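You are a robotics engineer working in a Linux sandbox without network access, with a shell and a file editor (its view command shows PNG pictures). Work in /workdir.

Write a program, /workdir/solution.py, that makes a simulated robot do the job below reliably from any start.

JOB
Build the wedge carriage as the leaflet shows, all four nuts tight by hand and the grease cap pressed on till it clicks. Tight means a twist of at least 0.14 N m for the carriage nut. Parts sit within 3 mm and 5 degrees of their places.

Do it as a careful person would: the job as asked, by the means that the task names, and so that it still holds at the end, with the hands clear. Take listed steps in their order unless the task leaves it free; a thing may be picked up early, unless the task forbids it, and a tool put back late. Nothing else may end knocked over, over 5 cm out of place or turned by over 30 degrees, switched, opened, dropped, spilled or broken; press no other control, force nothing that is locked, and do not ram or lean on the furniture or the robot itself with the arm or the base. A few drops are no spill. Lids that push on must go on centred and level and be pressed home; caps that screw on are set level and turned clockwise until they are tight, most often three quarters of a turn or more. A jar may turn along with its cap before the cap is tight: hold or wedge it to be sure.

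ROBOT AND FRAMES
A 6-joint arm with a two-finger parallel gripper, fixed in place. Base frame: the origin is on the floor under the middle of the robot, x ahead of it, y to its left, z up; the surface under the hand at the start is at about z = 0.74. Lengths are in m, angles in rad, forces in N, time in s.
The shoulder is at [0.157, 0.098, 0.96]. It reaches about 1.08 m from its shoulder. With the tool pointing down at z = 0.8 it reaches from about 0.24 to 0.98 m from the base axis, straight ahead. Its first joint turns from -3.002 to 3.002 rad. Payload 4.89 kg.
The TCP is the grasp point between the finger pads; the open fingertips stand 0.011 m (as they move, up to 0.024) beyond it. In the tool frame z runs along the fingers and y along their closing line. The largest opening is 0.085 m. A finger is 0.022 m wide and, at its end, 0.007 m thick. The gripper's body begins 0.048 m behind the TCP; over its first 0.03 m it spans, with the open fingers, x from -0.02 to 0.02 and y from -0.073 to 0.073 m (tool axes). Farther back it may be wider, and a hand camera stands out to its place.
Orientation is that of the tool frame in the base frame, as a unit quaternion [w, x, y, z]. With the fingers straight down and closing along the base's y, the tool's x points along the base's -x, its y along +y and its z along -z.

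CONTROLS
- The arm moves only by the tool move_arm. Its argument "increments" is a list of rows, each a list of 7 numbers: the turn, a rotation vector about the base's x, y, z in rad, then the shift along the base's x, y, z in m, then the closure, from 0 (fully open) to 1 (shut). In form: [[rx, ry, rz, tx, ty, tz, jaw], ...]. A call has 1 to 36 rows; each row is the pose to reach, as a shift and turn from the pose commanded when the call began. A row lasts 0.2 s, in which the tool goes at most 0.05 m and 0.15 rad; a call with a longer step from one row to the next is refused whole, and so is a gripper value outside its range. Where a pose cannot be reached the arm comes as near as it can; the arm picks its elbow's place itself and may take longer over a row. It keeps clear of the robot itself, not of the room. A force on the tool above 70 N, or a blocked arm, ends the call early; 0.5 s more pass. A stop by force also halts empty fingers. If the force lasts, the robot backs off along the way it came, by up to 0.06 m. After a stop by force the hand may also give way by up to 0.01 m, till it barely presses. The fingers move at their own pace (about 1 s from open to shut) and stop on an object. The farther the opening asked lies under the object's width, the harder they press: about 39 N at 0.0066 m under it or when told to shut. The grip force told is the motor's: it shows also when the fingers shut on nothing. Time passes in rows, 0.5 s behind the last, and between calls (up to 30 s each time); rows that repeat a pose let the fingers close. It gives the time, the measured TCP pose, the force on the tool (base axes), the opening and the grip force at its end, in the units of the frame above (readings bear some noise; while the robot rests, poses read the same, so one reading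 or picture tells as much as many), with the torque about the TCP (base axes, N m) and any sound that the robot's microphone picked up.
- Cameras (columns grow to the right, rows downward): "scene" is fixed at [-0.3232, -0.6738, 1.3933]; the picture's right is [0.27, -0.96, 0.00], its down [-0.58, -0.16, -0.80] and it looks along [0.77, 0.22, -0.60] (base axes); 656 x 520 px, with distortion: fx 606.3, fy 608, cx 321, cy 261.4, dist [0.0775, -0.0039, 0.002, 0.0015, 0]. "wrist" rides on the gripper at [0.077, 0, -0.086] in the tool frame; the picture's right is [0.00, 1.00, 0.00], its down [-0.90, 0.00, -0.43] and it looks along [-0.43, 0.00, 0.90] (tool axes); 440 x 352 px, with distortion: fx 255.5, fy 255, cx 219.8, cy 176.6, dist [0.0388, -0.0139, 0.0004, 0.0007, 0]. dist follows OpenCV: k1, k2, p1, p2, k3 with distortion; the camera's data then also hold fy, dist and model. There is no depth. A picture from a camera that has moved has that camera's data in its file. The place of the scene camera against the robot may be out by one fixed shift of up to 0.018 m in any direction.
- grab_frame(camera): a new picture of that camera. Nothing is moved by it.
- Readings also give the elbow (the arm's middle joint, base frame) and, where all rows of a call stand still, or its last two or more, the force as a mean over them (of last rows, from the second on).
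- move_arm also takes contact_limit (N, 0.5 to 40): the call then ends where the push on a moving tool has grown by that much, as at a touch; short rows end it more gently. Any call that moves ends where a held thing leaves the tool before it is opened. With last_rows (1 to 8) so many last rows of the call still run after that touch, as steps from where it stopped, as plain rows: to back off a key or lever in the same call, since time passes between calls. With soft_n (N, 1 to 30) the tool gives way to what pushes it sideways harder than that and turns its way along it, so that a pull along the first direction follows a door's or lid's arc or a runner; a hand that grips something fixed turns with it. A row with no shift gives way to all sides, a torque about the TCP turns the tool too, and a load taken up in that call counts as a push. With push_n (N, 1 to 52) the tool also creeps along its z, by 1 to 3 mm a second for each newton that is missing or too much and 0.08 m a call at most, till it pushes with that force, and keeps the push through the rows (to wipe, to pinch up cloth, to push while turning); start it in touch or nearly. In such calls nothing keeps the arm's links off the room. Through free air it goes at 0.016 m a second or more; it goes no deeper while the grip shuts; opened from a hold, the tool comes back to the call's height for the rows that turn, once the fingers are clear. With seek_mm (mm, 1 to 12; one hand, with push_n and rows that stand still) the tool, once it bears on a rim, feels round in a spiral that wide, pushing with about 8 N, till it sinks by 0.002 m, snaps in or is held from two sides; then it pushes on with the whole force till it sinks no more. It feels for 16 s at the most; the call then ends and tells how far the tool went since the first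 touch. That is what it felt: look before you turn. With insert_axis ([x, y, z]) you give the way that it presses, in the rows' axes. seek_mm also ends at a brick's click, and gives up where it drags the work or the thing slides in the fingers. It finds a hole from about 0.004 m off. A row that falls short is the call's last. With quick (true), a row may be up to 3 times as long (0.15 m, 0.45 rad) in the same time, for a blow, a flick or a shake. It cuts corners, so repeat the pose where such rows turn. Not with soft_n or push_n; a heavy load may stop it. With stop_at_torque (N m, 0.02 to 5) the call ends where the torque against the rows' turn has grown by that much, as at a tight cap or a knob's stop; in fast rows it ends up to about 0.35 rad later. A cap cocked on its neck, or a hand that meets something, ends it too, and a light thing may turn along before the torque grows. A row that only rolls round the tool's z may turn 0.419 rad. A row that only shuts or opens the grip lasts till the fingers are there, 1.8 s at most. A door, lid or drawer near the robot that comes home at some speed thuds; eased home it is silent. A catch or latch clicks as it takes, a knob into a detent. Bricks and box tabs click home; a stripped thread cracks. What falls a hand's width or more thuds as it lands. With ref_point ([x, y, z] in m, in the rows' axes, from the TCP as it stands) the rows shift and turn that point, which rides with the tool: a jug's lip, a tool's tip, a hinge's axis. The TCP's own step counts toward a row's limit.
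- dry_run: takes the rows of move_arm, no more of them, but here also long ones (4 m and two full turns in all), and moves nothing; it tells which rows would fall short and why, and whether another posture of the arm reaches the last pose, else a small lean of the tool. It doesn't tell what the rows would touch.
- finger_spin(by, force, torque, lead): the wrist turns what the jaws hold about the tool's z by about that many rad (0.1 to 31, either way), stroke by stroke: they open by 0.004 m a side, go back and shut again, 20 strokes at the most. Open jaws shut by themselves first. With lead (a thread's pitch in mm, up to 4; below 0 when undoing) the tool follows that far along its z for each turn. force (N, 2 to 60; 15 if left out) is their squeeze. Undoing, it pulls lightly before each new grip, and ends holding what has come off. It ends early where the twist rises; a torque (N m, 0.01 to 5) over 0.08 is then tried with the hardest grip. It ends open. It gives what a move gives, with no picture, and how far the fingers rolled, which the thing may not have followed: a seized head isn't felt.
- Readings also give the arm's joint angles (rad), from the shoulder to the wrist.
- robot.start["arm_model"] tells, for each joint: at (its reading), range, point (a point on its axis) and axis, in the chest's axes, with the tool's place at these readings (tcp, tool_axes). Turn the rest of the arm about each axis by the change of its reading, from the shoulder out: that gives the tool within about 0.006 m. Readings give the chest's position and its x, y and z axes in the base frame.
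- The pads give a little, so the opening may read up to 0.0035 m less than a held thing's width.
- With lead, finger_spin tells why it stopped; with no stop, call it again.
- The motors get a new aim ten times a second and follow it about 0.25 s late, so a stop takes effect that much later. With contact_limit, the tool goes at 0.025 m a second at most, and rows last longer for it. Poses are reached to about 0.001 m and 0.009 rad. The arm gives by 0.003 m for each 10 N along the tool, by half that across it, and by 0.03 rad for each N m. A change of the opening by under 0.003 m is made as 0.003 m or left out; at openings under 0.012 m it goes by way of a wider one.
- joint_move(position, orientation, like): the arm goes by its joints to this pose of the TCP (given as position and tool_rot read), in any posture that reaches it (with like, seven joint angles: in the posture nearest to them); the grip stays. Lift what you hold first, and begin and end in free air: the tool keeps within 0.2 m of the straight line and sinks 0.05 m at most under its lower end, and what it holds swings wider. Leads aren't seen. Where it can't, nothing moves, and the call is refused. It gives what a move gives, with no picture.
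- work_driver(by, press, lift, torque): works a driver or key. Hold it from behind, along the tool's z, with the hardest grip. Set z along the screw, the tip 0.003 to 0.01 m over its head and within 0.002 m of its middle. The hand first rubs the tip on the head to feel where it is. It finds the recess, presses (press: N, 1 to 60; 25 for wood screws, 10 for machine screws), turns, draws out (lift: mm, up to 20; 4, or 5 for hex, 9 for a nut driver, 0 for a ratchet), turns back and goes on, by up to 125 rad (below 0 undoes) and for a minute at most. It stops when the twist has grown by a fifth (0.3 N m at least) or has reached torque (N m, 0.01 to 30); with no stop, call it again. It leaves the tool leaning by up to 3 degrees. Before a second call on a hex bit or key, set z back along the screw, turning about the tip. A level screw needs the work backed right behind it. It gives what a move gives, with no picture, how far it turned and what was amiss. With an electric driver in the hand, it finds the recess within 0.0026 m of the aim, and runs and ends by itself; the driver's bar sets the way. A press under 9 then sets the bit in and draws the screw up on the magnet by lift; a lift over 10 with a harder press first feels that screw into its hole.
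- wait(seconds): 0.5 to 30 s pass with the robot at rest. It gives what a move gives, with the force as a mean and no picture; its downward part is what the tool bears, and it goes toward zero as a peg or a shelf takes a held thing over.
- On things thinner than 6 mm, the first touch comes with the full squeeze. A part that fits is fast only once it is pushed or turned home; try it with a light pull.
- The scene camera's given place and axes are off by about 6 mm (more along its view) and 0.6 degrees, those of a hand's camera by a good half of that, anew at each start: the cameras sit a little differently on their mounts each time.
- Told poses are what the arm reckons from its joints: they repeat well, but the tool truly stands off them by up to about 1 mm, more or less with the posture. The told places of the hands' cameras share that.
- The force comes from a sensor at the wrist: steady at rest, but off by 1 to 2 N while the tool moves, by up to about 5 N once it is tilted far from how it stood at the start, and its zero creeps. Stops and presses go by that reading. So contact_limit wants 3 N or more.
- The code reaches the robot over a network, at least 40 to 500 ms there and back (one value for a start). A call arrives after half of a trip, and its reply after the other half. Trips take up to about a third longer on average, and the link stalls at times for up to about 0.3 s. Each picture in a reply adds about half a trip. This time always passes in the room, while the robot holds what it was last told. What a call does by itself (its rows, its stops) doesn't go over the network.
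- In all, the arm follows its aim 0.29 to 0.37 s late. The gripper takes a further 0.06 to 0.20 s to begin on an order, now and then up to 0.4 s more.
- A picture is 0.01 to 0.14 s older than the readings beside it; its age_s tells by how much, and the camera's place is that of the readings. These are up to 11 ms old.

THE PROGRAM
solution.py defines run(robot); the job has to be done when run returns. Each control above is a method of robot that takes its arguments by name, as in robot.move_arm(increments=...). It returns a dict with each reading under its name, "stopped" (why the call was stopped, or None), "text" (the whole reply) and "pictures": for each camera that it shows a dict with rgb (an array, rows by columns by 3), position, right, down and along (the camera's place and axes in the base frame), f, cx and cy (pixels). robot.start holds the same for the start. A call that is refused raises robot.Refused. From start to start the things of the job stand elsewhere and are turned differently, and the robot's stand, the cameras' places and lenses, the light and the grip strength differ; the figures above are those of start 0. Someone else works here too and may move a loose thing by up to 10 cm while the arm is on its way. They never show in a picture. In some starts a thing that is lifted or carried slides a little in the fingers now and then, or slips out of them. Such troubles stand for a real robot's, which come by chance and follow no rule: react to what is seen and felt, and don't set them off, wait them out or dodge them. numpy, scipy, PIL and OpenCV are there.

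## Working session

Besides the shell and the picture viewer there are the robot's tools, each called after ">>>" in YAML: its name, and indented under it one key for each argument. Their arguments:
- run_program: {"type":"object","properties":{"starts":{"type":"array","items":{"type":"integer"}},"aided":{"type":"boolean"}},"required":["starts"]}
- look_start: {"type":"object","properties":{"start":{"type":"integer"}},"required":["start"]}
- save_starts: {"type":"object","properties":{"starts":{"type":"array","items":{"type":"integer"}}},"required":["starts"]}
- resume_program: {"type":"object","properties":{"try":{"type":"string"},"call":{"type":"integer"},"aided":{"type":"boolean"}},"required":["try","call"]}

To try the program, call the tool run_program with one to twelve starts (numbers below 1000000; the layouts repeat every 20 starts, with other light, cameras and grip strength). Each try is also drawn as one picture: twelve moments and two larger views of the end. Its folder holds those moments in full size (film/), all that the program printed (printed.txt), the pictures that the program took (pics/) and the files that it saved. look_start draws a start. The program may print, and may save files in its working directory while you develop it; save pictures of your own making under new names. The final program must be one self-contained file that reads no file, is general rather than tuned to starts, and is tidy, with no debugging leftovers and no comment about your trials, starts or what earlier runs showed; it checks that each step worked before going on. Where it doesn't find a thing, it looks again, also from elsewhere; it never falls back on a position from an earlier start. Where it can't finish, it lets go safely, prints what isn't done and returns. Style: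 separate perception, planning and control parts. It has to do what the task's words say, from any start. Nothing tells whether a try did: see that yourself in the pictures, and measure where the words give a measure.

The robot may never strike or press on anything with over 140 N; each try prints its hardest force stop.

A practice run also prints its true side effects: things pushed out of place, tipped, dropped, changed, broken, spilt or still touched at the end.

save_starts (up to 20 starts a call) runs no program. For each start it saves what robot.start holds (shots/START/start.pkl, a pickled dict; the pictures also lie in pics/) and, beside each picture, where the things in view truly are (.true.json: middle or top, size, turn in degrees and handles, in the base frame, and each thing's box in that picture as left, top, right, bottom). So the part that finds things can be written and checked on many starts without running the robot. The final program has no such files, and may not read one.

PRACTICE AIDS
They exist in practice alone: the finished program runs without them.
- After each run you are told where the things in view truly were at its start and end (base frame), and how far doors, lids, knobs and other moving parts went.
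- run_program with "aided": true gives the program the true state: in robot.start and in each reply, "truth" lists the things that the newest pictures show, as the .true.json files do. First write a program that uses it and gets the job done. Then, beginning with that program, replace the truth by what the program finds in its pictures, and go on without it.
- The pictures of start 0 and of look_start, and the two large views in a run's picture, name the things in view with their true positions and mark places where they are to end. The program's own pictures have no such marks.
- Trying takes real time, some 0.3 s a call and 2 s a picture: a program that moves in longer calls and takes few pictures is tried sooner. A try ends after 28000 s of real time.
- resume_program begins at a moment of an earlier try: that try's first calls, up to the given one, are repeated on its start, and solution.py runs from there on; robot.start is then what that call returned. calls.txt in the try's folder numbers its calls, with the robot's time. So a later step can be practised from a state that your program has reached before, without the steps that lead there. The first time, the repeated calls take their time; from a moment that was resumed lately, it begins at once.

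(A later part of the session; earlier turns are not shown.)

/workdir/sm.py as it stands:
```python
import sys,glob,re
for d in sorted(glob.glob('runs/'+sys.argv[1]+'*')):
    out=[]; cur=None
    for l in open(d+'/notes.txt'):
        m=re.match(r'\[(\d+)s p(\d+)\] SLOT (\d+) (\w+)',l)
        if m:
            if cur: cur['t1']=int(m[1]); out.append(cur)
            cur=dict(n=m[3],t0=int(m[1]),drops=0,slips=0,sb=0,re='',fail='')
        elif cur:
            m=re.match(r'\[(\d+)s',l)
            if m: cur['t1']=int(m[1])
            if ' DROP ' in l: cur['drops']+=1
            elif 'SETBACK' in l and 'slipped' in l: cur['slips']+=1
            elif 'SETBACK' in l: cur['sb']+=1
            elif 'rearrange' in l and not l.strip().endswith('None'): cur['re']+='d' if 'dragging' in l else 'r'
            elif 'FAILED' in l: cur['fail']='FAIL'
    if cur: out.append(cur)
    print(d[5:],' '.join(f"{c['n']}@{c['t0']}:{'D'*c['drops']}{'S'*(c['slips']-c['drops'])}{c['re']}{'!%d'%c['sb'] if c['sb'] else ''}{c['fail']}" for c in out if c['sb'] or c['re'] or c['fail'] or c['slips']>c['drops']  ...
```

```bash
cd /workdir; ls; ls runs | tail -12; wc -l src/*; python sm.py 031
```

```text
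__pycache__
build.sh
dev.py
exp.py
final.py
k.py
main.py
meas.py
mont.py
n.sh
off.py
pics
q.sh
res.py
resume_old.txt
runs
s.sh
shots
sm.py
solution.py
src
src_v1
src_v2
src_v3
src_v4
src_v5
start0
tmp
truth.pkl
v.sh
x1.py
x2.py
x3.py
x4.py
x5.py
x6.py
x7.py
030_start426
030_start429
030_start433
030_start435
030_start436
030_start437
031_start442
031_start444
031_start445
031_start447
031_start450
031_start458
   396 src/a_parts.py
   484 src/b_see.py
   356 src/c_find.py
   469 src/d_plan.py
   125 src/e_arm.py
   491 src/f_job.py
    97 src/z_dev.py
  2418 total
031_start442 2@311:Dr 3@513:Drr 4@756:Dr!1 5@941:Dd!10FAIL 18@1647:DDr 19@1909:Drrr | drops 8 slots 8 end 2120
031_start444 1@269:D!1 2@381:DSr 3@864:FAIL 4@1744:DD 5@2493:Dd 13@3210:DSr 14@3360:S 15@3605:S 16@3840:D!2 17@4660:FAIL 18@5478:DDSrrrrr | drops 14 slots 20 end 6108
031_start445 1@236:DS 3@441:Drr 4@1146:DSr 12@1950:S 14@2125:SSr 15@2473:S 16@2775:Dr 19@3450:DDSrrr | drops 12 slots 20 end 3774
031_start447 0@142:!1 1@256:Dr 2@420:Drr 4@791:DS 5@924:DSSSrr 7@1275:DFAIL 19@2200:DDrrrrrrr!1 | drops 9 slots 10 end 2614
031_start450 0@154:d 2@401:Drr 3@628:Dr 5@974:DSSSd 9@1464:Ddr 10@1687:Dr 13@2022:Dr 15@2368:S 18@3076:Dr 19@3266:DDr | drops 13 slots 20 end 3461
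031_start458 2@285:Dr 3@522:Dr 4@705:DSrd 6@1052:Dr 9@1382:Dr 13@1835:Dr 14@1982:DS!1 15@2290:DSr!1 16@2684:Dr!1 17@3362:Dr 18@3645:DDr | drops 18 slots 20 end 3989
```

```bash
cd /workdir; cat src/f_job.py
```

```text
# ======================================================================================
# The job
# ======================================================================================

HIGH_Z, SURVEY_Z = BENCH_Z + 0.3, BENCH_Z + 0.21
SQUEEZE = 7 * MM
SURE = 2.0              # the worth of the part that the robot is working with
CLEAR_LIKENESS = 0.62   # the worth of a find that ends a search at once
OFF_CENTRE = 0.02       # a find this far from the middle of a look gets a look of its own
PRESS_FORCE, NUT_TORQUE, NUT_LEAD = 50, 0.25, 1.5
SEARCH = np.array([(0, 0), (0, 0), (0.7, 0), (-0.7, 0), (0, 0.7), (0, -0.7),
                   (1, 1), (-1, -1), (1, -1), (-1, 1), (0, 1.8), (0, -1.8)]) * MM


class Job:
    def __init__(self, robot):
        self.arm = Arm(robot)
        self.layout = Layout()
        self.reference = None       # the held part as the camera last showed it
        self.trail = None           # where the part in work was, if the robot has lost track of it
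        self.begun = False          # whether it may have been left in its slot
        self.tried = []             # the places from which a part was to be taken for the slot in work

    # ---- moving and looking -----------------------------------------------------------

    def obstacles(self):
        return Obstacles(self.layout.solids())

    def travel(self, goal):
        arm = self.arm
        stopped = arm.follow(route(arm.aim, goal, arm.opening, self.obstacles(), arm.held))
        if not stopped and not arm.is_at(goal):
            stopped = arm.go(goal)
        if stopped:
            raise Setback(f"the arm was stopped on its way: {stopped}")

    def rise(self):
        arm = self.arm
        arm.go(raised(arm.aim, arm.opening, arm.held), 0.015)

    def look_from(self, poses):
        pictures = []
        for pose in poses:
            if not self.arm.held:
                self.arm.opening = FULL_OPENING
            with contextlib.suppress(Short):
                self.travel(pose)
            picture = self.arm.look()
            pictures.append(picture.without([self.arm.held.at(picture.tool).corners] if self.arm.held else []))
        return pictures

    def look_at(self, place, distance, turns=(-1.2, 0, 1.2)):
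        views = views_of(place, turns, distance, self.obstacles())
        if views and posture(self.arm.aim).roll < 0:
            views.reverse()
        return self.look_from(views)

    def clear_views(self, poses):
        obstacles = self.obstacles()
        return [pose for pose in poses if room(obstacles, pose, FULL_OPENING) > 0.02]

    # ---- getting to know the bench ----------------------------------------------------

    def find_plate(self):
        """Looks down from high up, to one side and the other, till the plate shows."""
        self.arm.go(shifted(self.arm.aim, UP * max(0.0, HIGH_Z - self.arm.aim[2, 3])))
        first = outward(self.arm.aim[:3, 3])
        toward = -np.sign(first + 0.6)
        for distance, step in itertools.product((0.5, 0.7), (0, 1, 2, -1, 3, -2, 4)):
            direction = first + 0.4 * toward * step
            pictures = self.look_from([make_pose(polar(distance, direction, HIGH_Z), tool_axes(direction))])
            self.layout.plate = Sight(pictures, polar(distance, direction, 0), 0.45, 0.0015).plate()
            if self.layout.plate:
                return
        raise Setback("the carriage plate wasn't found")

    def find_leaflet(self):
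        """It stands tall, so it is looked for from over its top."""
        layout, pictures = self.layout, []
        direction = outward(layout.plate.middle)
        for distance, spread, turned, least in ((0.8, 0.4, 1.57, 0.5), (0.66, -0.7, 0.0, 0.4), (0.8, 0.9, -1.57, 0.25)):
            pictures += self.look_from(filter(reachable, sweep(distance, direction, spread, HIGH_Z, turned)))
            layout.leaflet = likest([Sight(pictures, polar(0.8, direction, 0), 0.6, 0.0015).leaflet(), layout.leaflet])
            if layout.leaflet and layout.leaflet.worth > least:
                return
        raise Setback("the leaflet wasn't found")

    def calibrate(self):
        plate = self.layout.plate
        pictures = self.look_from(self.clear_views(calibration_views(plate)))
        mount, pose, match = fit_mount(plate.pose, pictures)
        note("calibrated", len(pictures), mount[:3, 3], pose[:3, 3], bearing(pose[:, 0]) / DEG, round(match, 2))  #dev
        if match < 0.6:
            raise Setback("the pictures of the plate don't agree")
        self.arm.mount, plate.pose = mount, on_bench(pose)

    def gauge(self):
        """Touches the plate, so that heights on it are known as the arm reads them."""
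        arm, plate = self.arm, self.layout.plate
        tool = make_pose(carry(plate.pose, (0, 0, PLATE_TOP + finger_reach(0))), tool_axes(outward(plate.middle)))
        arm.opening = 0.0
        self.travel(shifted(tool, 0.06 * UP))
        if arm.feel(shifted(tool, 6 * MM * UP), 5, 5 * MM) or not arm.feel(shifted(tool, -4 * MM * UP)):
            raise Setback("the plate's top isn't at the height that the pictures show")
        plate.pose[2, 3] += (arm.pose - tool)[2, 3]
        note("gauged", plate.pose[2, 3])  #dev
        self.rise()

    def survey(self, other_way=False):
        direction, turned = outward(self.layout.plate.middle), -1.57 if other_way else 1.57
        poses = sweep(0.55, direction, 1.1, SURVEY_Z, turned)
        for pose in sweep(0.8, direction, -0.9, SURVEY_Z, -turned):
            poses += self.clear_views([pose, shifted(pose, (HIGH_Z - SURVEY_Z) * UP)])[:1]
        pictures = self.look_from(self.clear_views(poses))
        Sight(pictures, polar(0.55, direction, 0), 0.72, 0.0015).take_stock(self.layout)

    def check_plate(self, picture):
        """Whether the plate still is where it was; if not, it is found again."""
        layout, plate = self.layout, self.layout.plate
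        covers = [thing.corners for thing in layout.fitted + [self.arm.held.at(picture.tool)]]
        fit = fit_shape(PLATE.faces, plate.pose, [picture.without(covers)], (0.002, 0.002, 0, 0, 0, 0.01), (4, 2, 1.5))
        note("   plate", np.round(difference(fit.pose, plate.pose)[[0, 1, 5]] * 1000, 2), round(fit.match, 2), fit.points)  #dev
        if fit.points < 40 or fit.match > 0.4 and apart(fit.pose[:, 3], plate.pose[:, 3]) < 1.5 * MM:
            return True
        pictures = self.look_at(plate.middle, 0.19)
        found = Sight(pictures, plate.middle, 0.35, 0.0015).plate() or plate
        fit = fit_shape(PLATE.faces, found.pose, pictures, (0.004, 0.004, 0.001, 0, 0, 0.03))
        note("   plate again", np.round(difference(fit.pose, plate.pose)[[0, 1, 5]] * 1000, 2), round(fit.match, 2), fit.points)  #dev
        if fit.match < 0.4:
            raise Setback("the plate isn't where it was")
        plate.pose = on_bench(fit.pose, plate.pose[2, 3])
        return False

    # ---- finding a part ---------------------------------------------------------------

    def search(self, slot, place, guess=None):
        """Parts for a slot that new pictures show: close round a guess, or else widely round a place."""
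        kind, seat = slot.kind, self.layout.plate.pose @ slot.pose
        place = place if guess else np.r_[place[:2], BENCH_Z]
        distance, half, cell = (0.19, 0.22, 0.0012) if not guess else \
            (0.08, 0.11, 0.0007) if kind.is_bar else (0.06, 0.055, 0.0007)
        hints = [guess] if guess else []
        if apart(place, seat[:, 3]) < half / 2:
            hints += [Thing(kind, shifted(seat, height * UP)) for height in (0, slot.short)]
        found = Sight(self.look_at(place, distance), place, half, cell).find(kind, self.layout, hints)
        note("  search", kind.name, distance, brief(found), truth_of(kind, place, half))  #dev
        return [thing for thing in found[:3] if thing.worth > 0.4]

    def sighted(self, slot, places):
        for place in places:
            yield from self.search(slot, place)

    def listed(self, slot):
        """The loose parts that are known for a slot, each followed by what shows round its place."""
        for guess in self.layout.known(slot.kind):
            self.layout.loose.remove(guess)
            yield guess
            yield from self.search(slot, guess.middle)

    def rounds(self, slot):
        """Ever wider searches: the guesses of each, and the faintest likeness that will do at its end."""
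        layout = self.layout
        if self.begun:
            yield [Thing(slot.kind, layout.plate.pose @ slot.pose)], 0.55
        if self.trail is not None:
            yield self.sighted(slot, search_places(layout, self.trail)[:6]), 0.55
        yield self.listed(slot), 0.6
        for other_way in (True, False):
            self.survey(other_way)
            yield self.listed(slot), 0.55
        yield self.sighted(slot, search_places(layout, layout.plate.middle)), 0.46

    def examine(self, slot, guess):
        """The likest part that a close look shows, or None. A find that led nowhere is trusted less each time."""
        for _ in range(2):
            thing = likest(replace(find, worth=find.worth - 0.04 * self.tries_at(find))
                           for find in self.search(slot, guess.middle, guess))
            if thing is None or thing.worth > 0.8 or apart(thing.middle, guess.middle) < OFF_CENTRE:
                return thing
            guess = thing
        return None

    def locate(self, slot):
        """A loose part for this slot, seen from close by."""
        best = None
        for guesses, faintest in self.rounds(slot):
            for guess in guesses:
                best = likest([best, self.examine(slot, guess)])
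                if best and best.worth > CLEAR_LIKENESS:
                    break
            if best and best.worth > faintest:
                best.worth = SURE
                self.layout.loose = [best] + [thing for thing in self.layout.loose
                                              if thing.kind is not best.kind or not overlaps(thing, [best])]
                self.trail, self.begun, self.tried = None, False, self.tried + [best.middle]
                return best
        self.tried = []
        raise Missing(f"no {slot.kind.name} was found")

    def tries_at(self, thing):
        return sum(apart(thing.middle, place) < 0.01 for place in self.tried)

    # ---- taking it --------------------------------------------------------------------

    def close_on(self, thing, grasp):
        """Puts the fingers round a part and shuts them; gives the part in the tool's frame."""
        arm = self.arm
        clear = grasp.before(thing.corners[:, 2].max() + 8 * MM - lowest(grasp.tool, grasp.opening))
        self.layout.shunned.append(grasp.tool)
        arm.opening = grasp.opening
        self.travel(raised(clear, grasp.opening))
        arm.grip(grasp.opening)
        if not arm.feel(clear, 6, 5 * MM):
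            arm.feel(grasp.before(-3 * MM), 4) if grasp.skims else arm.feel(grasp.tool, 6, 3 * MM)
        note("  reached", np.round(difference(arm.pose, grasp.tool) * 1000, 1), arm.force, "skims", grasp.skims, "opening", grasp.opening)  #dev
        if (arm.pose - grasp.tool)[2, 3] > 2.5 * MM:
            raise Setback(f"the fingers met something beside the {thing.kind.name}")
        arm.grip(max(grasp.width - SQUEEZE, 0.0))
        held = thing.at(inverse(arm.pose))
        if thing.kind.is_bar and abs(held.pose[1, 1]) > 0.9:
            held.pose = squared(held.pose)
        held.pose[1, 3] -= held.middle[1]
        return held

    def pick(self, thing, grasp, square=False):
        arm = self.arm
        held = self.close_on(thing, grasp)
        sound = -4.5 * MM < arm.width - grasp.width < 2.5 * MM
        note("  closed", arm.width, "of", grasp.width)  #dev
        if sound and square:
            picture = arm.look()
            self.reference = held_fit(held, picture)
            shift = image_shift(held, self.reference.pose, picture)
            sound = self.reference.match > 0.4 and shift < 5
            note("  picked", thing.kind.name, "w", arm.width, "at", np.round(thing.at(inverse(arm.pose)).middle * 1000, 2), "fit", np.round(difference(self.reference.pose, held.pose) * 1000, 1), round(self.reference.match, 2), self.reference.points, "shift", round(shift, 1))  #dev
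        if not sound:
            arm.grip(grasp.opening)
            raise Setback(f"the {thing.kind.name} isn't between the fingers as it should be")
        self.layout.loose.remove(thing)
        arm.held = held
        self.rise()

    def check_slide(self, picture):
        """Whether the held part still sits as it did. A bar's new pose is taken over."""
        held, before = self.arm.held, Thing(self.arm.held.kind, self.reference.pose)
        fit = slid_fit(before, picture)
        shift = image_shift(before, fit.pose, picture)
        note("   slide", np.round(difference(fit.pose, before.pose) * 1000, 1), round(fit.match, 2), "shift", round(shift, 1))  #dev
        if fit.match < 0.45 if held.kind.is_bar else fit.match > 0.6 and shift > 3:
            raise Setback(f"the {held.kind.name} has shifted in the fingers")
        if shift < 1.5 or not held.kind.is_bar:
            return True
        held.pose, self.reference = fit.pose @ inverse(before.pose) @ held.pose, fit
        return False

    def let_go(self):
        arm = self.arm
        arm.held = None
        arm.grip(arm.width + RELEASE)
        arm.go(shifted(arm.aim, -0.02 * arm.aim[:3, 2]), 0.01)
        self.rise()

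    def set_down(self, landing):
        arm = self.arm
        self.layout.shunned.append(landing)
        self.travel(raised(landing, arm.opening, arm.held))
        if not arm.feel(shifted(landing, 12 * MM * UP), 5, 5 * MM):
            arm.feel(landing)
        note("  set down", np.round(difference(arm.pose, landing) * 1000, 1), arm.force, brief([arm.held.at(arm.pose)]))  #dev
        self.layout.loose.append(Thing(arm.held.kind, arm.pose @ arm.held.pose, SURE))
        self.let_go()

    def drag(self, thing, start, end):
        arm, stroke = self.arm, (end - start)[:3, 3]
        self.layout.shunned.append(start)
        arm.opening = 0.0
        self.travel(raised(start, 0.0))
        arm.grip(0.0)
        if arm.feel(shifted(start, 6 * MM * UP), 5, 5 * MM) or not arm.feel(shifted(start, -8 * MM * UP), 4):
            raise Setback(f"the {thing.kind.name}'s top isn't where it seems to be")
        arm.follow([shifted(arm.aim, -UP * (16 if thing.kind.is_bar else 6) / STIFFNESS)] * 3)
        arm.go(shifted(arm.aim, stroke), 4 * MM, contact_limit=15)
        note("  dragged", np.round((arm.aim - start)[:3, 3] * 1000), "of", np.round(stroke * 1000), arm.force)  #dev
        thing.pose = shifted(thing.pose, (arm.aim - start)[:3, 3] * (1, 1, 0))
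        self.rise()

    def put_right(self, thing):
        """Leaves a part that can't be taken squarely in a better place or attitude."""
        layout = self.layout
        if thing.kind is NUT and thing.tilt > 80 * DEG and self.tries_at(thing) % 2 == 0:
            thing.pose = crosswise(thing)
        drag_first = (thing.upright and thing.kind not in (DOWEL, NUT, CAP)) != (self.tries_at(thing) % 3 == 0)
        for plan_for in (dragging, regrasp) if drag_first else (regrasp, dragging):
            plan = plan_for(thing, layout)
            note("  rearrange", thing.kind.name, plan_for.__name__, plan and (describe(thing, *plan) if plan_for is regrasp else (plan[0][:3, 3], (plan[1] - plan[0])[:3, 3])))  #dev
            if plan and plan_for is dragging:
                return self.drag(thing, *plan)
            if plan:
                self.pick(thing, plan[0])
                return self.set_down(plan[1])
        thing.worth, layout.shunned = 0.0, []
        raise Setback(f"the {thing.kind.name} can't be taken where it lies")

    def fetch(self, slot):
        """Takes a part for this slot squarely; if instead one is in a slot already, that slot is given."""
        layout = self.layout
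        for _ in range(8):
            thing = self.locate(slot)
            for other in layout.empty(slot.kind):
                if slot.kind is not NUT and lies_in(thing, other, layout):
                    layout.loose.remove(thing)
                    return other
            grasp = square_grasp(thing, slot, layout)
            if grasp and slot.kind is NUT and on_stud(thing, layout):
                self.unscrew(thing, grasp)
            elif grasp and (self.tries_at(thing) < 4 or not dragging(thing, layout)):
                return self.pick(thing, grasp, square=True)
            else:
                self.put_right(thing)
        raise Setback(f"the {slot.kind.name} couldn't be put right")

    # ---- putting it in ----------------------------------------------------------------

    def over_seat(self, slot):
        """How far the held part is over its seat."""
        return (self.arm.pose @ self.arm.held.pose - self.layout.plate.pose @ slot.pose)[2, 3]

    def line_up(self, slot, offset):
        """Brings the held part just over its mouth, and gives the tool's pose for its seat."""
        arm = self.arm
        for _ in range(4):
            seat = fitting(slot, arm.held, self.layout)
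            if seat is None:
                break
            seat = shifted(seat, self.layout.plate.pose[:3, :2] @ offset)
            over = shifted(seat, (slot.mouth - slot.seat + 5 * MM) * UP)
            if np.linalg.norm(difference(over, arm.aim)[[0, 1, 3, 4, 5]] * (1, 1, 0.1, 0.1, 0.1)) > 6 * MM:
                self.travel(raised(over, arm.opening, arm.held))
            self.begun = True
            touched = arm.feel(over, 5, 5 * MM)
            picture = arm.look()
            if self.check_slide(picture) and self.check_plate(picture) and not touched:
                return seat
            arm.rise(6 * MM)
        raise Setback(f"the {slot.kind.name} couldn't be lined up")

    def insert(self, slot):
        arm, kind = self.arm, slot.kind
        inside = slot.mouth - slot.seat - 3 * MM
        last = slot.short - (0 if kind in THIN else 2 * MM)
        for count, offset in enumerate(SEARCH if kind.is_bar else np.zeros((3, 2))):
            seat = self.line_up(slot, offset)
            goal = shifted(seat, last * UP)
            touched = arm.feel(shifted(seat, max(inside - MM, last) * UP), 4)
            note("   entering", np.round(offset * 1000, 1), touched, round(self.over_seat(slot) * 1000, 1), "inside", inside * 1000, arm.force)  #dev
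            if kind is NUT and touched:
                return
            if touched and not kind.is_bar and self.over_seat(slot) > inside:
                arm.push(12, seek_mm=2 + count)
                note("   sought", round(self.over_seat(slot) * 1000, 1), np.round(difference(arm.pose, seat) * 1000, 1))  #dev
                goal[:2, 3] = arm.aim[:2, 3]
            if self.over_seat(slot) < inside and (not kind.is_bar or self.check_slide(arm.look())):
                for force in (6, 10):
                    if self.over_seat(slot) > slot.short + MM:
                        arm.feel(goal, force, 3 * MM)
                note("   down", round(self.over_seat(slot) * 1000, 1), arm.force)  #dev
                if self.over_seat(slot) < max(slot.short + 3 * MM, inside - 0.01):
                    return
            arm.rise(inside + 0.011 - self.over_seat(slot))
        raise Setback(f"the {kind.name} didn't go in")

    def screw_on(self):
        arm = self.arm
        self.trail = arm.held.at(arm.pose).middle
        if not any(arm.spin(1, NUT_TORQUE, NUT_LEAD) for _ in range(5)):
            raise Setback("the nut didn't get tight")
        if arm.width < NUT.width + 5 * MM:
            raise Setback("the nut came off its stud")

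    def unscrew(self, nut, grasp):
        """Takes a nut off its stud and leaves it on the bench."""
        arm = self.arm
        held = self.close_on(nut, grasp)
        for _ in range(4):
            arm.spin(-1, 3 * NUT_TORQUE, NUT_LEAD)
            if arm.width < NUT.width + 3 * MM:
                break
        else:
            raise Setback("the nut didn't come off")
        self.layout.loose.remove(nut)
        arm.grip(NUT.width - SQUEEZE)
        arm.held = held
        self.free_hand()

    def proud(self, slot):
        """How far the part under the fingertips stands over its seat."""
        top = self.layout.plate.pose[2, 3] + slot.seat + slot.kind.height
        return self.arm.pose[2, 3] - finger_reach(self.arm.width) - top

    def seat(self, slot):
        """Feels whether the part is home, and presses a push fit there."""
        arm, kind = self.arm, slot.kind
        tool = pressing(slot, self.layout)
        if tool is None:
            raise Setback(f"the fingers can't get at the {kind.name}")
        arm.opening = kind.straddle
        self.travel(raised(tool, kind.straddle))
        arm.grip(kind.straddle)
        near = shifted(tool, (slot.short * (kind in PUSH_FITS) + 5 * MM) * UP)
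        touched = arm.feel(near, 5, 5 * MM) or arm.feel(shifted(tool, -5 * MM * UP))
        note("   touch", touched, round(self.proud(slot) * 1000, 2), arm.force)  #dev
        if touched and kind in PUSH_FITS and self.proud(slot) < slot.mouth - slot.seat - 2 * MM:
            for force in (PRESS_FORCE, PRESS_FORCE + 2):
                arm.push(force)
                note("   pressed", round(self.proud(slot) * 1000, 2), arm.force)  #dev
                if self.proud(slot) < 0.8 * MM:
                    break
        if not touched or abs(self.proud(slot)) > 1.2 * MM:
            raise Setback(f"the {kind.name} isn't home")

    def fill(self, slot):
        layout = self.layout
        slot = self.fetch(slot) or slot
        if self.arm.held:
            self.insert(slot)
            if slot.kind is NUT:
                self.screw_on()
            self.let_go()
        self.trail = carry(layout.plate.pose, slot.pose[:3, 3])
        self.seat(slot)
        layout.filled.append(slot)
        self.trail, self.begun, self.tried, layout.shunned = None, False, [], []

    # ---- the whole of it --------------------------------------------------------------

    def free_hand(self):
        """Leaves the hand empty and up; what it holds goes on the bench."""
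        arm = self.arm
        self.rise()
        if arm.held:
            spots = free_spots(self.layout, arm.held, arm.pose[:3, 3])
            landing = setting_down(arm.held, arm.width, tipping(arm.held, arm.width), spots,
                                   self.layout.round_about(None))
            if landing is None:
                raise Setback(f"there is no free place for the {arm.held.kind.name}")
            self.set_down(landing)

    def persist(self, step, *arguments, tries=20):
        """Tries a step again and again, each time with the hand free; tells whether it worked."""
        while tries > 0:
            try:
                self.free_hand()
                step(*arguments)
                return True
            except (Setback, self.arm.robot.Refused, ValueError, cv2.error) as setback:
                print(setback)
                note("SETBACK", setback, "" if isinstance(setback, Setback) else traceback.format_exc())  #dev
                tries -= 10 if isinstance(setback, Missing) else 1
                if isinstance(setback, Slip):
                    self.trail = setback.part.middle
        return False

    def prepare(self):
        self.find_plate()
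        self.find_leaflet()
        self.calibrate()
        self.gauge()
        self.survey()

    def retire(self):
        self.arm.go(raised(self.arm.aim, self.arm.opening, level=TRAVEL_Z + 0.06))

    def build(self):
        """Fills the slots in the leaflet's order, as far as it can."""
        going = self.layout.bench or self.persist(self.prepare, tries=3)
        while going and self.layout.empty():
            checkpoint(self)  #dev
            going = self.persist(self.fill, self.layout.empty()[0])


def run(robot):
    job = Job(robot)
    restore(job)  #dev
    try:
        job.build()
    finally:
        job.persist(job.retire, tries=3)
    left = [slot.kind.name for slot in job.layout.empty()]
    print("Not done: " + ", ".join(left) if left else "The wedge carriage is built.")
```

```bash
cd /workdir; cat src/d_plan.py
```

```text
# ======================================================================================
# Planning
# ======================================================================================

ARM_AXIS = np.array([0.06, 0.0, 0.96])
ARM_LENGTH, WRIST_ASIDE, WRIST_OUT, WRIST_BACK = 0.817, 0.1335, 0.1, 0.242
ROLL_LIMIT, SWING_LIMIT = 2.97, -1.89
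FULL_OPENING, FINGER_HALF = 0.085, 0.011
RELEASE = 0.01          # by how much the fingers open to let go
LEAST_ROOM = 1.2 * MM
SKIM_PITCH = 0.4        # a flat shim is taken with the pads' corners
TRAVEL_Z = BENCH_Z + STUD_TOP + 13 * MM
POINTING_DOWN = np.diag([-1.0, 1.0, -1.0])


def tool_axes(yaw, lean=(0, 0, 0)):
    """The tool pointing down, its camera behind it as seen along the yaw, and then leant."""
    return turn(lean) @ turn(yaw * UP) @ POINTING_DOWN


def pitched(yaw, pitch):
    """The tool with its fingers tipped forward about their closing line."""
    return tool_axes(yaw, -pitch * heading(yaw + np.pi / 2))


def closing_along(line, pitch):
    """The tool's axes as near to pointing down as this closing line allows, and then tipped about it."""
    down = unit(line[2] * line - UP)
    return turn(-pitch * line) @ np.c_[np.cross(line, down), line, down]


def outward(place):
    return bearing(np.asarray(place)[:3] - ARM_AXIS)


def leans_at(place, sizes):
    """No lean, and then those that bring the wrist nearer to the arm's axis or farther from the robot's body."""
    return [np.zeros(3)] + [size * heading(outward(place) - way * DEG) for size in sizes for way in (90, 180, 135)]


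def polar(distance, direction, z):
    return np.r_[(ARM_AXIS + distance * heading(direction))[:2], z]


# ---- what the arm can reach, and what it would touch ----------------------------------

@dataclass
class Posture:
    spare: float            # the length that the arm has left
    swing: float            # its first joint
    roll: float             # its last joint
    joints: np.ndarray      # points within the wrist's joints and the forearm


def posture(tool):
    wrist = tool[:3, 3] - WRIST_BACK * tool[:3, 2] - ARM_AXIS
    swing = bearing(wrist) - np.arcsin(min(1.0, WRIST_ASIDE / np.hypot(*wrist[:2])))
    aside = heading(swing + np.pi / 2)
    out = unit(np.cross(tool[:3, 2], aside))
    bend = wrist - WRIST_OUT * out
    forearm = bend - WRIST_ASIDE * aside
    return Posture(ARM_LENGTH - np.linalg.norm(forearm), swing, np.arctan2(out @ tool[:3, 1], -out @ tool[:3, 0]),
                   ARM_AXIS + np.array([wrist, bend, forearm, 0.85 * forearm, 0.7 * forearm]))


def reachable(tool):
    """Whether the arm is long enough, its joints turn far enough and it keeps off its own body."""
    arm = posture(tool)
    wrist, _, forearm = arm.joints[:3]
    folded = min(apart(wrist, ARM_AXIS) - 0.6 * max(ARM_AXIS[2] - forearm[2], 0), apart(tool[:3, 3], ARM_AXIS)) < 0.29
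    return arm.spare > 0.012 and abs(arm.roll) < ROLL_LIMIT and arm.swing > SWING_LIMIT and not folded


@functools.lru_cache(maxsize=None)
def hand_spheres(opening):
    """Rows of (x, y, z, radius) in the tool's frame: the fingers' skin, links, body and camera."""
    tip, half = finger_reach(opening), opening / 2
    skin = [(x * MM, side * (half + share * np.interp(back, (0, 16, 40), (7, 15, 18)) * MM), tip - back * MM, 0)
            for back in (0, 4, 9, 16, 24, 32, 40) for x in (-11, -5.5, 0, 5.5, 11)
            for share in (0, 0.5, 1) for side in SIDES if back == 0 or share == 1 or abs(x) == 11]
    links = [(0, side * y, z, 0.02) for side in SIDES
             for y, z in ((half + 0.004, tip - 0.052), (half / 2 + 0.03, -0.048), (0.053, -0.064), (0.015, -0.066))]
    body = [(0, 0, -0.1, 0.04), (0, 0, -0.145, 0.045), (0, 0, -0.19, 0.05), (0.082, 0, -0.098, 0.028),
            (0.05, 0, -0.11, 0.025)]
    return np.array(skin + links + body)


def room(obstacles, tool, opening, held=None):
    """How near the arm, and what it holds, come to obstacles; below zero if it can't get there."""
    if not reachable(tool) or obstacles.shuns(tool):
        return -1.0
    spheres = hand_spheres(round(opening, 4))
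    skin, rest = spheres[spheres[:, 3] == 0], spheres[spheres[:, 3] > 0]
    gaps = [obstacles.gap(carry(tool, skin[:, :3])),
            obstacles.gap(np.vstack([carry(tool, rest[:, :3]), posture(tool).joints]), np.r_[rest[:, 3], [0.062] * 5])]
    return min(gaps + ([obstacles.gap(held.at(tool).skin)] if held else []))


# ---- ways through the air -------------------------------------------------------------

def lean_and_yaw(tool):
    """The inverse of tool_axes, with the yaw counted on as the last joint has it."""
    lean, arm = turn_between(-UP, tool[:3, 2]), posture(tool)
    return lean, arm.swing - arm.roll + wrap(bearing(-turn(-lean) @ tool[:3, 0]) - arm.swing + arm.roll)


def path(start, end, stride=0.045):
    """Poses from one to the other: round the arm's axis, and never through the last joint's stop."""
    def numbers(tool):
        lean, yaw = lean_and_yaw(tool)
        return np.r_[apart(tool[:3, 3], ARM_AXIS), outward(tool[:3, 3]), tool[2, 3], lean, yaw]

    first, change = numbers(start), numbers(end) - numbers(start)
    length = np.linalg.norm(change[:3] * (1, max(first[0], first[0] + change[0]), 1))
    turning = np.linalg.norm(change[3:6]) + abs(change[6])
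    count = int(max(length / stride, turning / 0.14)) + 1
    steps = (first + change * (k + 1) / count for k in range(count))
    return [make_pose(polar(*n[:3]), tool_axes(n[6], n[3:6])) for n in steps]


def lowest(tool, opening, held=None):
    """The height down to which the fingers and what they hold reach."""
    points = np.vstack([hand_spheres(round(opening, 4))[:, :3]] + ([held.corners] if held else []))
    return carry(tool, points)[:, 2].min()


def raised(tool, opening, held=None, level=TRAVEL_Z):
    """The same pose, high enough for the fingers and what they hold to be over this level."""
    return shifted(tool, UP * max(0.0, level - lowest(tool, opening, held)))


def route(start, goal, opening, obstacles, held=None):
    """Up, across and down: the lowest and straightest way that is clear."""
    def drawn_in(tool, by):
        distance = apart(tool[:3, 3], ARM_AXIS)
        return make_pose(polar(max(distance - by, min(distance, 0.45)), outward(tool[:3, 3]), tool[2, 3]), tool[:3, :3])

    ways = []
    for lift, pull in ((0, 0), (0, 0.06), (0.06, 0.06), (0.03, 0.15), (0.12, 0.15), (0.22, 0.3)):
        over_start, over_goal = (raised(tool, opening, held, TRAVEL_Z + lift) for tool in (start, goal))
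        stops = [over_start, drawn_in(over_start, pull), drawn_in(over_goal, pull), over_goal]
        across = [pose for leg in zip(stops, stops[1:]) for pose in path(*leg, 0.028 if held else 0.045)]
        clearance = min(room(obstacles, pose, opening, held) for pose in across)
        ways.append((clearance, path(start, over_start, 0.03) + across + path(over_goal, goal, 0.03)))
        if clearance > 0.01:
            break
    return max(ways, key=lambda way: way[0])[1]


# ---- where to look from ---------------------------------------------------------------

def view_of(target, turned, distance, obstacles):
    """A pose that shows a point from about this side and distance, or None."""
    for back, lean, extra in itertools.product((0, 0.04), leans_at(target, (0.2, 0.4, 0.6)), (0, 0.4, -0.4)):
        axes = tool_axes(outward(target) + turned + extra, lean)
        tool = make_pose(target - (distance + back) * axes[:, 2], axes)
        if room(obstacles, tool, FULL_OPENING) > 0.012:
            return tool
    return None


def views_of(target, turns, distance, obstacles):
    views = (view_of(target, turned, distance, obstacles) for turned in turns)
    return [view for view in views if view is not None]


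def sweep(distance, direction, spread, z, turned):
    """Poses along an arc round the arm's axis."""
    count = int(2 * abs(spread) * distance / 0.12) + 2
    return [make_pose(polar(distance, angle, z), tool_axes(angle + turned))
            for angle in direction + np.linspace(-spread, spread, count)]


def search_places(layout, first):
    """Places all over the bench, ever farther from the first."""
    points = [point for point in layout.bench.places(8).reshape(-1, 3)
              if layout.bench.inland(point) > 0.03 and 0.35 < apart(point, ARM_AXIS) < 0.95]
    return spread_out([first, *sorted(points, key=lambda point: apart(point, first))], 0.16, 24)


def spread_out(points, distance, most):
    """The first of these points that aren't close to an earlier one."""
    chosen, points = [], np.reshape(points, (-1, 3))
    while len(points) and len(chosen) < most:
        chosen.append(points[0])
        points = points[np.linalg.norm((points - points[0])[:, :2], axis=1) > distance]
    return chosen


def calibration_views(plate):
    """Views of the plate that differ in height, turn and lean."""
    middle = carry(plate.pose, (0, 0.02, PLATE_TOP))
    views = []
    for height, turned, pitch, roll, aside in (
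            (0.17, -1.4, 0, 0, 0), (0.09, -1.4, 0, 0, 0.06), (0.09, 0, 0, 0, -0.06), (0.15, 0, 0, 0.5, 0),
            (0.15, 0, 0.45, 0, 0), (0.15, 0, 0, -0.5, 0), (0.15, 0, -0.3, 0, 0), (0.17, 0, 0, 0, 0),
            (0.09, 0, 0, 0, 0.06), (0.09, 1.4, 0, 0, -0.06), (0.17, 1.4, 0, 0, 0), (0.17, 2.6, 0, 0, 0)):
        yaw = outward(middle) + turned
        left = heading(yaw + np.pi / 2)
        axes = tool_axes(yaw, roll * heading(yaw) - pitch * left)
        views.append(make_pose(middle - height * axes[:, 2] + aside * left, axes))
    return views


# ---- taking a part squarely, and putting it in ----------------------------------------

@dataclass
class Grasp:
    tool: np.ndarray
    width: float
    opening: float          # on the way in
    merit: float
    skims: bool = False     # the fingertips are to touch what the part lies on

    def before(self, height):
        """The tool's pose this much higher on its way in, which is as steep as the pads allow."""
        line = self.tool[:3, 1]
        return shifted(self.tool, height * (UP - line[2] * line) / (1 - line[2] ** 2))


def grasp_of(point, axes, width, obstacles, aside=0.0, depth=0.0):
    """The grasp that has a point of the part at this place on the pads, or None if there is no room."""
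    tool = make_pose(point - axes @ (aside, 0, finger_reach(width) - depth), axes)
    if room(obstacles, tool, width) < LEAST_ROOM:
        return None
    gap, play = max((min(room(obstacles, tool, width + 2 * play), play, 6 * MM), play)
                    for play in (7 * MM, 4 * MM, 2.5 * MM))
    grasp = Grasp(tool, width, width + 2 * play, gap - 0.5 * MM * abs(posture(tool).roll))
    gaps = [gap] + [room(obstacles, grasp.before(height), grasp.opening) for height in (0.008, 0.02)]
    return grasp if min(gaps) > LEAST_ROOM else None


def square_grasp(thing, slot, layout):
    """The best grasp of an upright part that lets it be put in its slot, or None."""
    kind, obstacles = thing.kind, layout.round_about(thing)
    step = np.pi if kind.is_bar else np.pi / 3 if kind is NUT else np.pi / 12
    for tips in kind.tips if thing.upright else ():
        skims = kind in THIN and tips > 0
        pitches = (SKIM_PITCH, -SKIM_PITCH) if skims and kind.is_bar else (0.0,)
        grasps = []
        for yaw, along, pitch in itertools.product(np.arange(0, 2 * np.pi - 1e-6, step), kind.holds, pitches):
            axes = thing.pose[:3, :3] @ pitched(yaw, pitch)
            point = carry(thing.pose, (along, 0, tips))
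            grasp = grasp_of(point, axes, kind.width, obstacles, FINGER_HALF * np.sign(pitch))
            if grasp:
                grasps.append(replace(grasp, merit=grasp.merit - 0.3 * abs(along), skims=skims))
        for grasp in sorted(grasps, key=lambda grasp: -grasp.merit):
            if fitting(slot, thing.at(inverse(grasp.tool)), layout) is not None:
                return grasp
    return None


def squared(pose):
    """A bar's pose in the hand once the pads have lined it up."""
    across = np.array([0.0, np.sign(pose[1, 1]), 0.0])
    along = unit(pose[:3, 0] * (1, 0, 1))
    return make_pose(pose[:3, 3], np.c_[along, across, np.cross(along, across)])


def roomiest(tools, opening, short, layout):
    obstacles = Obstacles(layout.solids())
    rated = [(min(room(obstacles, shifted(tool, short * UP), opening), 8 * MM) - MM * abs(posture(tool).roll), tool)
             for tool in tools]
    merit, tool = max(rated, key=lambda item: item[0])
    return tool if merit > -0.005 else None


def fitting(slot, held, layout):
    """The tool's pose that has the held part on its seat, or None."""
    step = slot.kind.period if slot.kind.is_bar else np.pi / 2
    across = 0.0 if slot.kind.is_bar else bearing(inverse(held.pose)[:, 0])
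    tools = [layout.plate.pose @ slot.pose @ flat_pose(0, 0, 0, yaw - across) @ inverse(held.pose)
             for yaw in np.arange(0, 2 * np.pi - 1e-6, step)]
    return roomiest(tools, slot.kind.width + 8 * MM, slot.short, layout)


def lies_in(thing, slot, layout):
    """Whether a part is in its slot, so that it needs a press at the most."""
    seat = layout.plate.pose @ slot.pose
    skew = wrap(bearing(thing.pose[:, 0]) - bearing(seat[:, 0]), np.pi) * slot.kind.is_bar
    proud = thing.pose[2, 3] - seat[2, 3] - slot.short * (slot.kind in PUSH_FITS)
    return thing.upright and apart(thing.pose[:, 3], seat[:, 3]) < 2.5 * MM and abs(skew) < 3 * DEG and proud < 2 * MM


def on_stud(thing, layout):
    return thing.middle[2] < layout.plate.pose[2, 3] + STUD_TOP + thing.kind.height / 2 and any(
        apart(thing.middle, carry(layout.plate.pose, (*stud, 0))) < 3 * MM for stud in STUDS)


def pressing(slot, layout):
    """The tool's pose that has the fingertips on the seated part, or None."""
    kind, seat = slot.kind, layout.plate.pose @ slot.pose
    place = carry(seat, (0, 0, kind.height + finger_reach(kind.straddle)))
    tools = [make_pose(place, tool_axes(bearing(seat[:, 0]) + k * np.pi / 2)) for k in range(4)]
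    return roomiest(tools, kind.straddle, MM, layout)


# ---- putting right a part that lies badly ---------------------------------------------

LEANS = np.array([(pitch, roll, 0) for pitch in range(-60, 61, 5) for roll in range(-55, 56, 5)
                  if np.hypot(pitch, roll) <= 60]) * DEG
UPS = Rotation.from_rotvec(LEANS).apply(-UP)    # the ways in which the hand can lean: up, in its frame


@dataclass
class Tipping:
    """How the hand leans to set a part down."""
    merit: float
    up: np.ndarray          # in the tool's frame
    height: float           # of the TCP over the bench
    slack: float            # by how much lower the hand could go


@functools.lru_cache(maxsize=None)
def hand_heights(width):
    """For each lean, how high over the bench the TCP has to stay while the fingers let go."""
    spheres = np.vstack([hand_spheres(opening) for opening in (width, width + RELEASE)])
    margins = spheres[:, 3] + np.where(spheres[:, 3] > 0, 9 * MM, 0.8 * MM)
    return (margins - UPS @ spheres[:, :3].T).max(1)


def tipping(held, width, upside_down=False):
    """The lean that leaves the held part upright; failing that, one that is upside down on its side."""
    kind = held.kind
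    touching, least = -(UPS @ held.corners.T).min(1), hand_heights(round(width, 4))
    fall = np.maximum(least - touching, 0)
    rise = UPS @ held.pose[:3, 2]
    tilt = np.arccos(np.clip(abs(rise) if kind.reversible else rise, -1, 1))
    harmless = 0.0 if kind in PUSH_FITS else np.where((tilt < 15 * DEG) | (kind is not SPACER), 6 * MM, 0.0)
    gain = np.select([fall > harmless, tilt <= kind.steady, upside_down & (rise > -0.3)], [-1, 1, 0.5])
    merit = gain - 0.002 * np.minimum(tilt / kind.steady, 2) - 0.002 * np.linalg.norm(LEANS, axis=1) - 0.3 * fall
    best = merit.argmax()
    return Tipping(merit[best], UPS[best], (touching + fall)[best], np.clip(touching - least, 0, 4 * MM)[best])


def outlying(places):
    """How far places lie outside the area in which the arm works with ease."""
    offsets = (places - ARM_AXIS)[..., :2]
    distance = np.linalg.norm(offsets, axis=-1)
    return np.maximum(np.max([distance - 0.81, 0.42 - distance, 0.02 - offsets[..., 0]], 0), 0)


def free_spots(layout, part, near):
    """Other bare places for a part on the bench within easy reach, the handiest first."""
    view, radius = layout.bench, 0.07 if part.kind.is_bar else 0.02
    points = view.places(3)
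    wood = view.mean("wood", view.footprint([ring(radius + 0.015, 0)], 0) == 0)[::3, ::3]
    points = points[(wood > 0.75) & (outlying(points) == 0)] * (1, 1, 0) + BENCH_Z * UP
    free = np.min([solid.distances(points + 5 * MM * UP) for solid in layout.solids(part)[1:]], 0)
    away = np.linalg.norm(points - near, axis=1)
    order = np.argsort(0.08 * away - np.minimum(free, radius + 0.05))
    return spread_out(points[order[((free > 0.02) & (free < 0.2) & (away > 0.06))[order]]], 0.05, 12)


def can_be_raised(part, obstacles):
    """Whether the hand has room to lean far over toward the top of a part that lies on its side."""
    leans = [pitched(bearing(part.pose[:, 2]) + end, -60 * DEG) for end in (0, np.pi)[:1 + part.kind.reversible]]
    return any(room(obstacles, make_pose(part.middle + 0.015 * UP - 0.02 * axes[:, 2], axes), 0.03) > 0.01
               for axes in leans)


def setting_down(held, width, lean, spots, obstacles):
    """The pose toward which the tool sinks, with this lean, to leave the held part at a free spot; or None.

    A part that isn't left upright goes, if it can, where the next grasp may raise it.
    """
    leaning = turn(turn_between(POINTING_DOWN @ lean.up, UP)) @ POINTING_DOWN
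    for choosy, spot in itertools.product((False,) if lean.merit > 0.7 else (True, False), spots):
        rated = []
        for yaw in outward(spot) + np.arange(-150, 151, 30) * DEG:
            axes = turn(yaw * UP) @ leaning
            tool = make_pose(spot - np.r_[(axes @ held.middle)[:2], -lean.height], axes)
            gap = min(room(obstacles, shifted(tool, 0.6 * MM * UP), opening, held)
                      for opening in (width, width + RELEASE))
            if gap > 0.008 and (not choosy or can_be_raised(held.at(tool), obstacles)):
                rated.append((min(gap, 0.02) - MM * abs(posture(tool).roll), tool))
        if rated:
            return shifted(max(rated, key=lambda item: item[0])[1], -lean.slack * UP)
    return None


def pinches(thing):
    """(point, line, width, merit) for the ways in which the fingers can close on a part."""
    kind, (along, across, axis) = thing.kind, thing.pose[:3, :3].T
    if kind.is_bar:
        upper = unit(across * across[2]) * (kind.width / 2 - 5 * MM)
        ways = [(thing.middle + hold * along + extra, line, width, -0.1 * abs(hold)) for hold in kind.holds
                for line, width, extra in ((across, kind.width, 0), (axis, kind.height, upper))]
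    else:
        level = across if abs(axis[2]) > 0.998 or kind is NUT else unit(np.cross(axis, UP))
        heights = {DOWEL: (14 * MM, 9 * MM, 19 * MM), BUSH: (19 * MM,)}.get(kind, (kind.height / 2,))
        upper = unit(UP - axis[2] * axis) * max(kind.width / 2 - 8 * MM, 0)
        ways = [(thing.middle + upper, axis, kind.height, -MM)]
        for step, height in itertools.product(range(12), heights):
            skew = abs(wrap(step * 15 * DEG, 60 * DEG)) * (kind is NUT)
            width = kind.width * np.cos(30 * DEG - skew) / np.cos(30 * DEG)
            ways.append((carry(thing.pose, (0, 0, height)), turn(step * 15 * DEG * axis) @ level, width, -MM * skew))
    return [(point, side * line, width, merit - 0.004 * abs(line[2]))
            for point, line, width, merit in ways for side in SIDES if abs(line[2]) < 0.75]


def regrasp(thing, layout):
    """(grasp, pose for setting down) that leave a part upright and handy, or else closer to that; or None."""
    obstacles, itself = layout.round_about(thing), Obstacles(thing.solids)
    asides = (0,) if thing.kind.is_bar else (0, -4 * MM, 4 * MM, -7.5 * MM, 7.5 * MM)
    options = []
    for (point, line, width, merit), pitch in itertools.product(pinches(thing), np.arange(-60, 61, 10) * DEG):
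        axes = closing_along(line, pitch)
        for aside, depth in itertools.product(asides, (MM, 3 * MM, 5 * MM, 9 * MM)) if axes[2, 2] < -0.49 else ():
            tool = make_pose(point - axes @ (aside, 0, finger_reach(width) - depth), axes)
            held = thing.at(inverse(tool))
            lean = tipping(held, width, thing.pose[2, 2] < -0.5)
            grip = min(depth, FINGER_HALF - abs(aside), 5 * MM) - 0.002 * abs(pitch)
            options.append((lean.merit + merit + grip, (point, axes, width, obstacles, aside, depth), held, lean))

    best, spots = None, free_spots(layout, thing, thing.middle)
    for promise, hold, held, lean in sorted(options, key=lambda option: -option[0]):
        if promise < -0.5 or best and promise + 6 * MM < best[0]:
            break
        grasp = grasp_of(*hold)
        if grasp and (not best or promise + grasp.merit > best[0]) and room(itself, grasp.tool, grasp.opening) > MM:
            landing = setting_down(held, grasp.width, lean, spots, obstacles)
            if landing is not None:
                best = promise + grasp.merit, grasp, landing
    return best and best[1:]


def fingertip_poses(thing):
    """Poses in which the shut fingers stand on a part's top, the most central and upright first."""
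    itself, tip = Obstacles(thing.solids), finger_reach(0)
    face = hand_spheres(0.0)[hand_spheres(0.0)[:, 2] == tip, :3]
    offsets = [(0, 0), (7, 0), (-7, 0), (7, 3), (-7, 3), (7, -3), (-7, -3)]
    offsets += [(0, 5), (0, -5), (0, 10), (0, -10)] * (thing.kind.width > 0.02)
    yaws = bearing(thing.pose[:, 0]) + np.r_[0:360:15, 5:360:15, 10:360:15] * DEG
    for lean, (x, y), yaw in itertools.product(leans_at(thing.middle, (0.4,)), offsets, yaws):
        axes = tool_axes(yaw, lean)
        points = face @ axes.T
        touching = points[points[:, 2] < points[:, 2].min() + 0.5 * MM].mean(0)
        if not (x and lean.any()):
            tool = make_pose(thing.middle + 0.02 * UP - touching - axes @ (x * MM, y * MM, 0), axes)
            yield shifted(tool, -itself.drop(carry(tool, face)) * UP)


def dragging(thing, layout):
    """(start, end) for drawing a part by its top to where it lies freest and within reach; or None."""
    obstacles, skin = layout.round_about(thing), thing.skin + 2 * MM * UP
    waist = skin[np.linalg.norm(skin - thing.middle, axis=1) < 0.035]

    def handiness(shift):
        return 0.8 * obstacles.gap(waist + shift) + 0.2 * obstacles.gap(skin + shift) - outlying(thing.middle + shift)

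    shifts, wanted = [], handiness(0) + 1.5 * MM
    least, inland = min(obstacles.gap(skin) - MM, 2 * MM), min(layout.bench.inland(thing.middle), 0.05)
    for yaw in bearing(thing.pose[:, 0]) + np.arange(0, 360, 5) * DEG:
        for shift in np.arange(0.006, 0.2, 0.006)[:, None] * heading(yaw):
            if obstacles.gap(skin + shift) < least or layout.bench.inland(thing.middle + shift) < inland:
                break
            if handiness(shift) > wanted:
                shifts.append((handiness(shift) - 0.05 * np.linalg.norm(shift), shift))
    clear = (start for start in fingertip_poses(thing)
             if all(room(obstacles, shifted(start, height * UP), 0.0) > LEAST_ROOM for height in (0, 0.008, 0.02)))
    starts = list(itertools.islice(clear, 60))
    for (_, shift), start in itertools.product(sorted(shifts, key=lambda item: -item[0])[:80], starts):
        way = (shifted(start, share * shift) for share in np.linspace(1, 0.07, 14))
        if all(room(obstacles, tool, 0.0) > LEAST_ROOM for tool in way):
            return start, shifted(start, shift)
    return None
```

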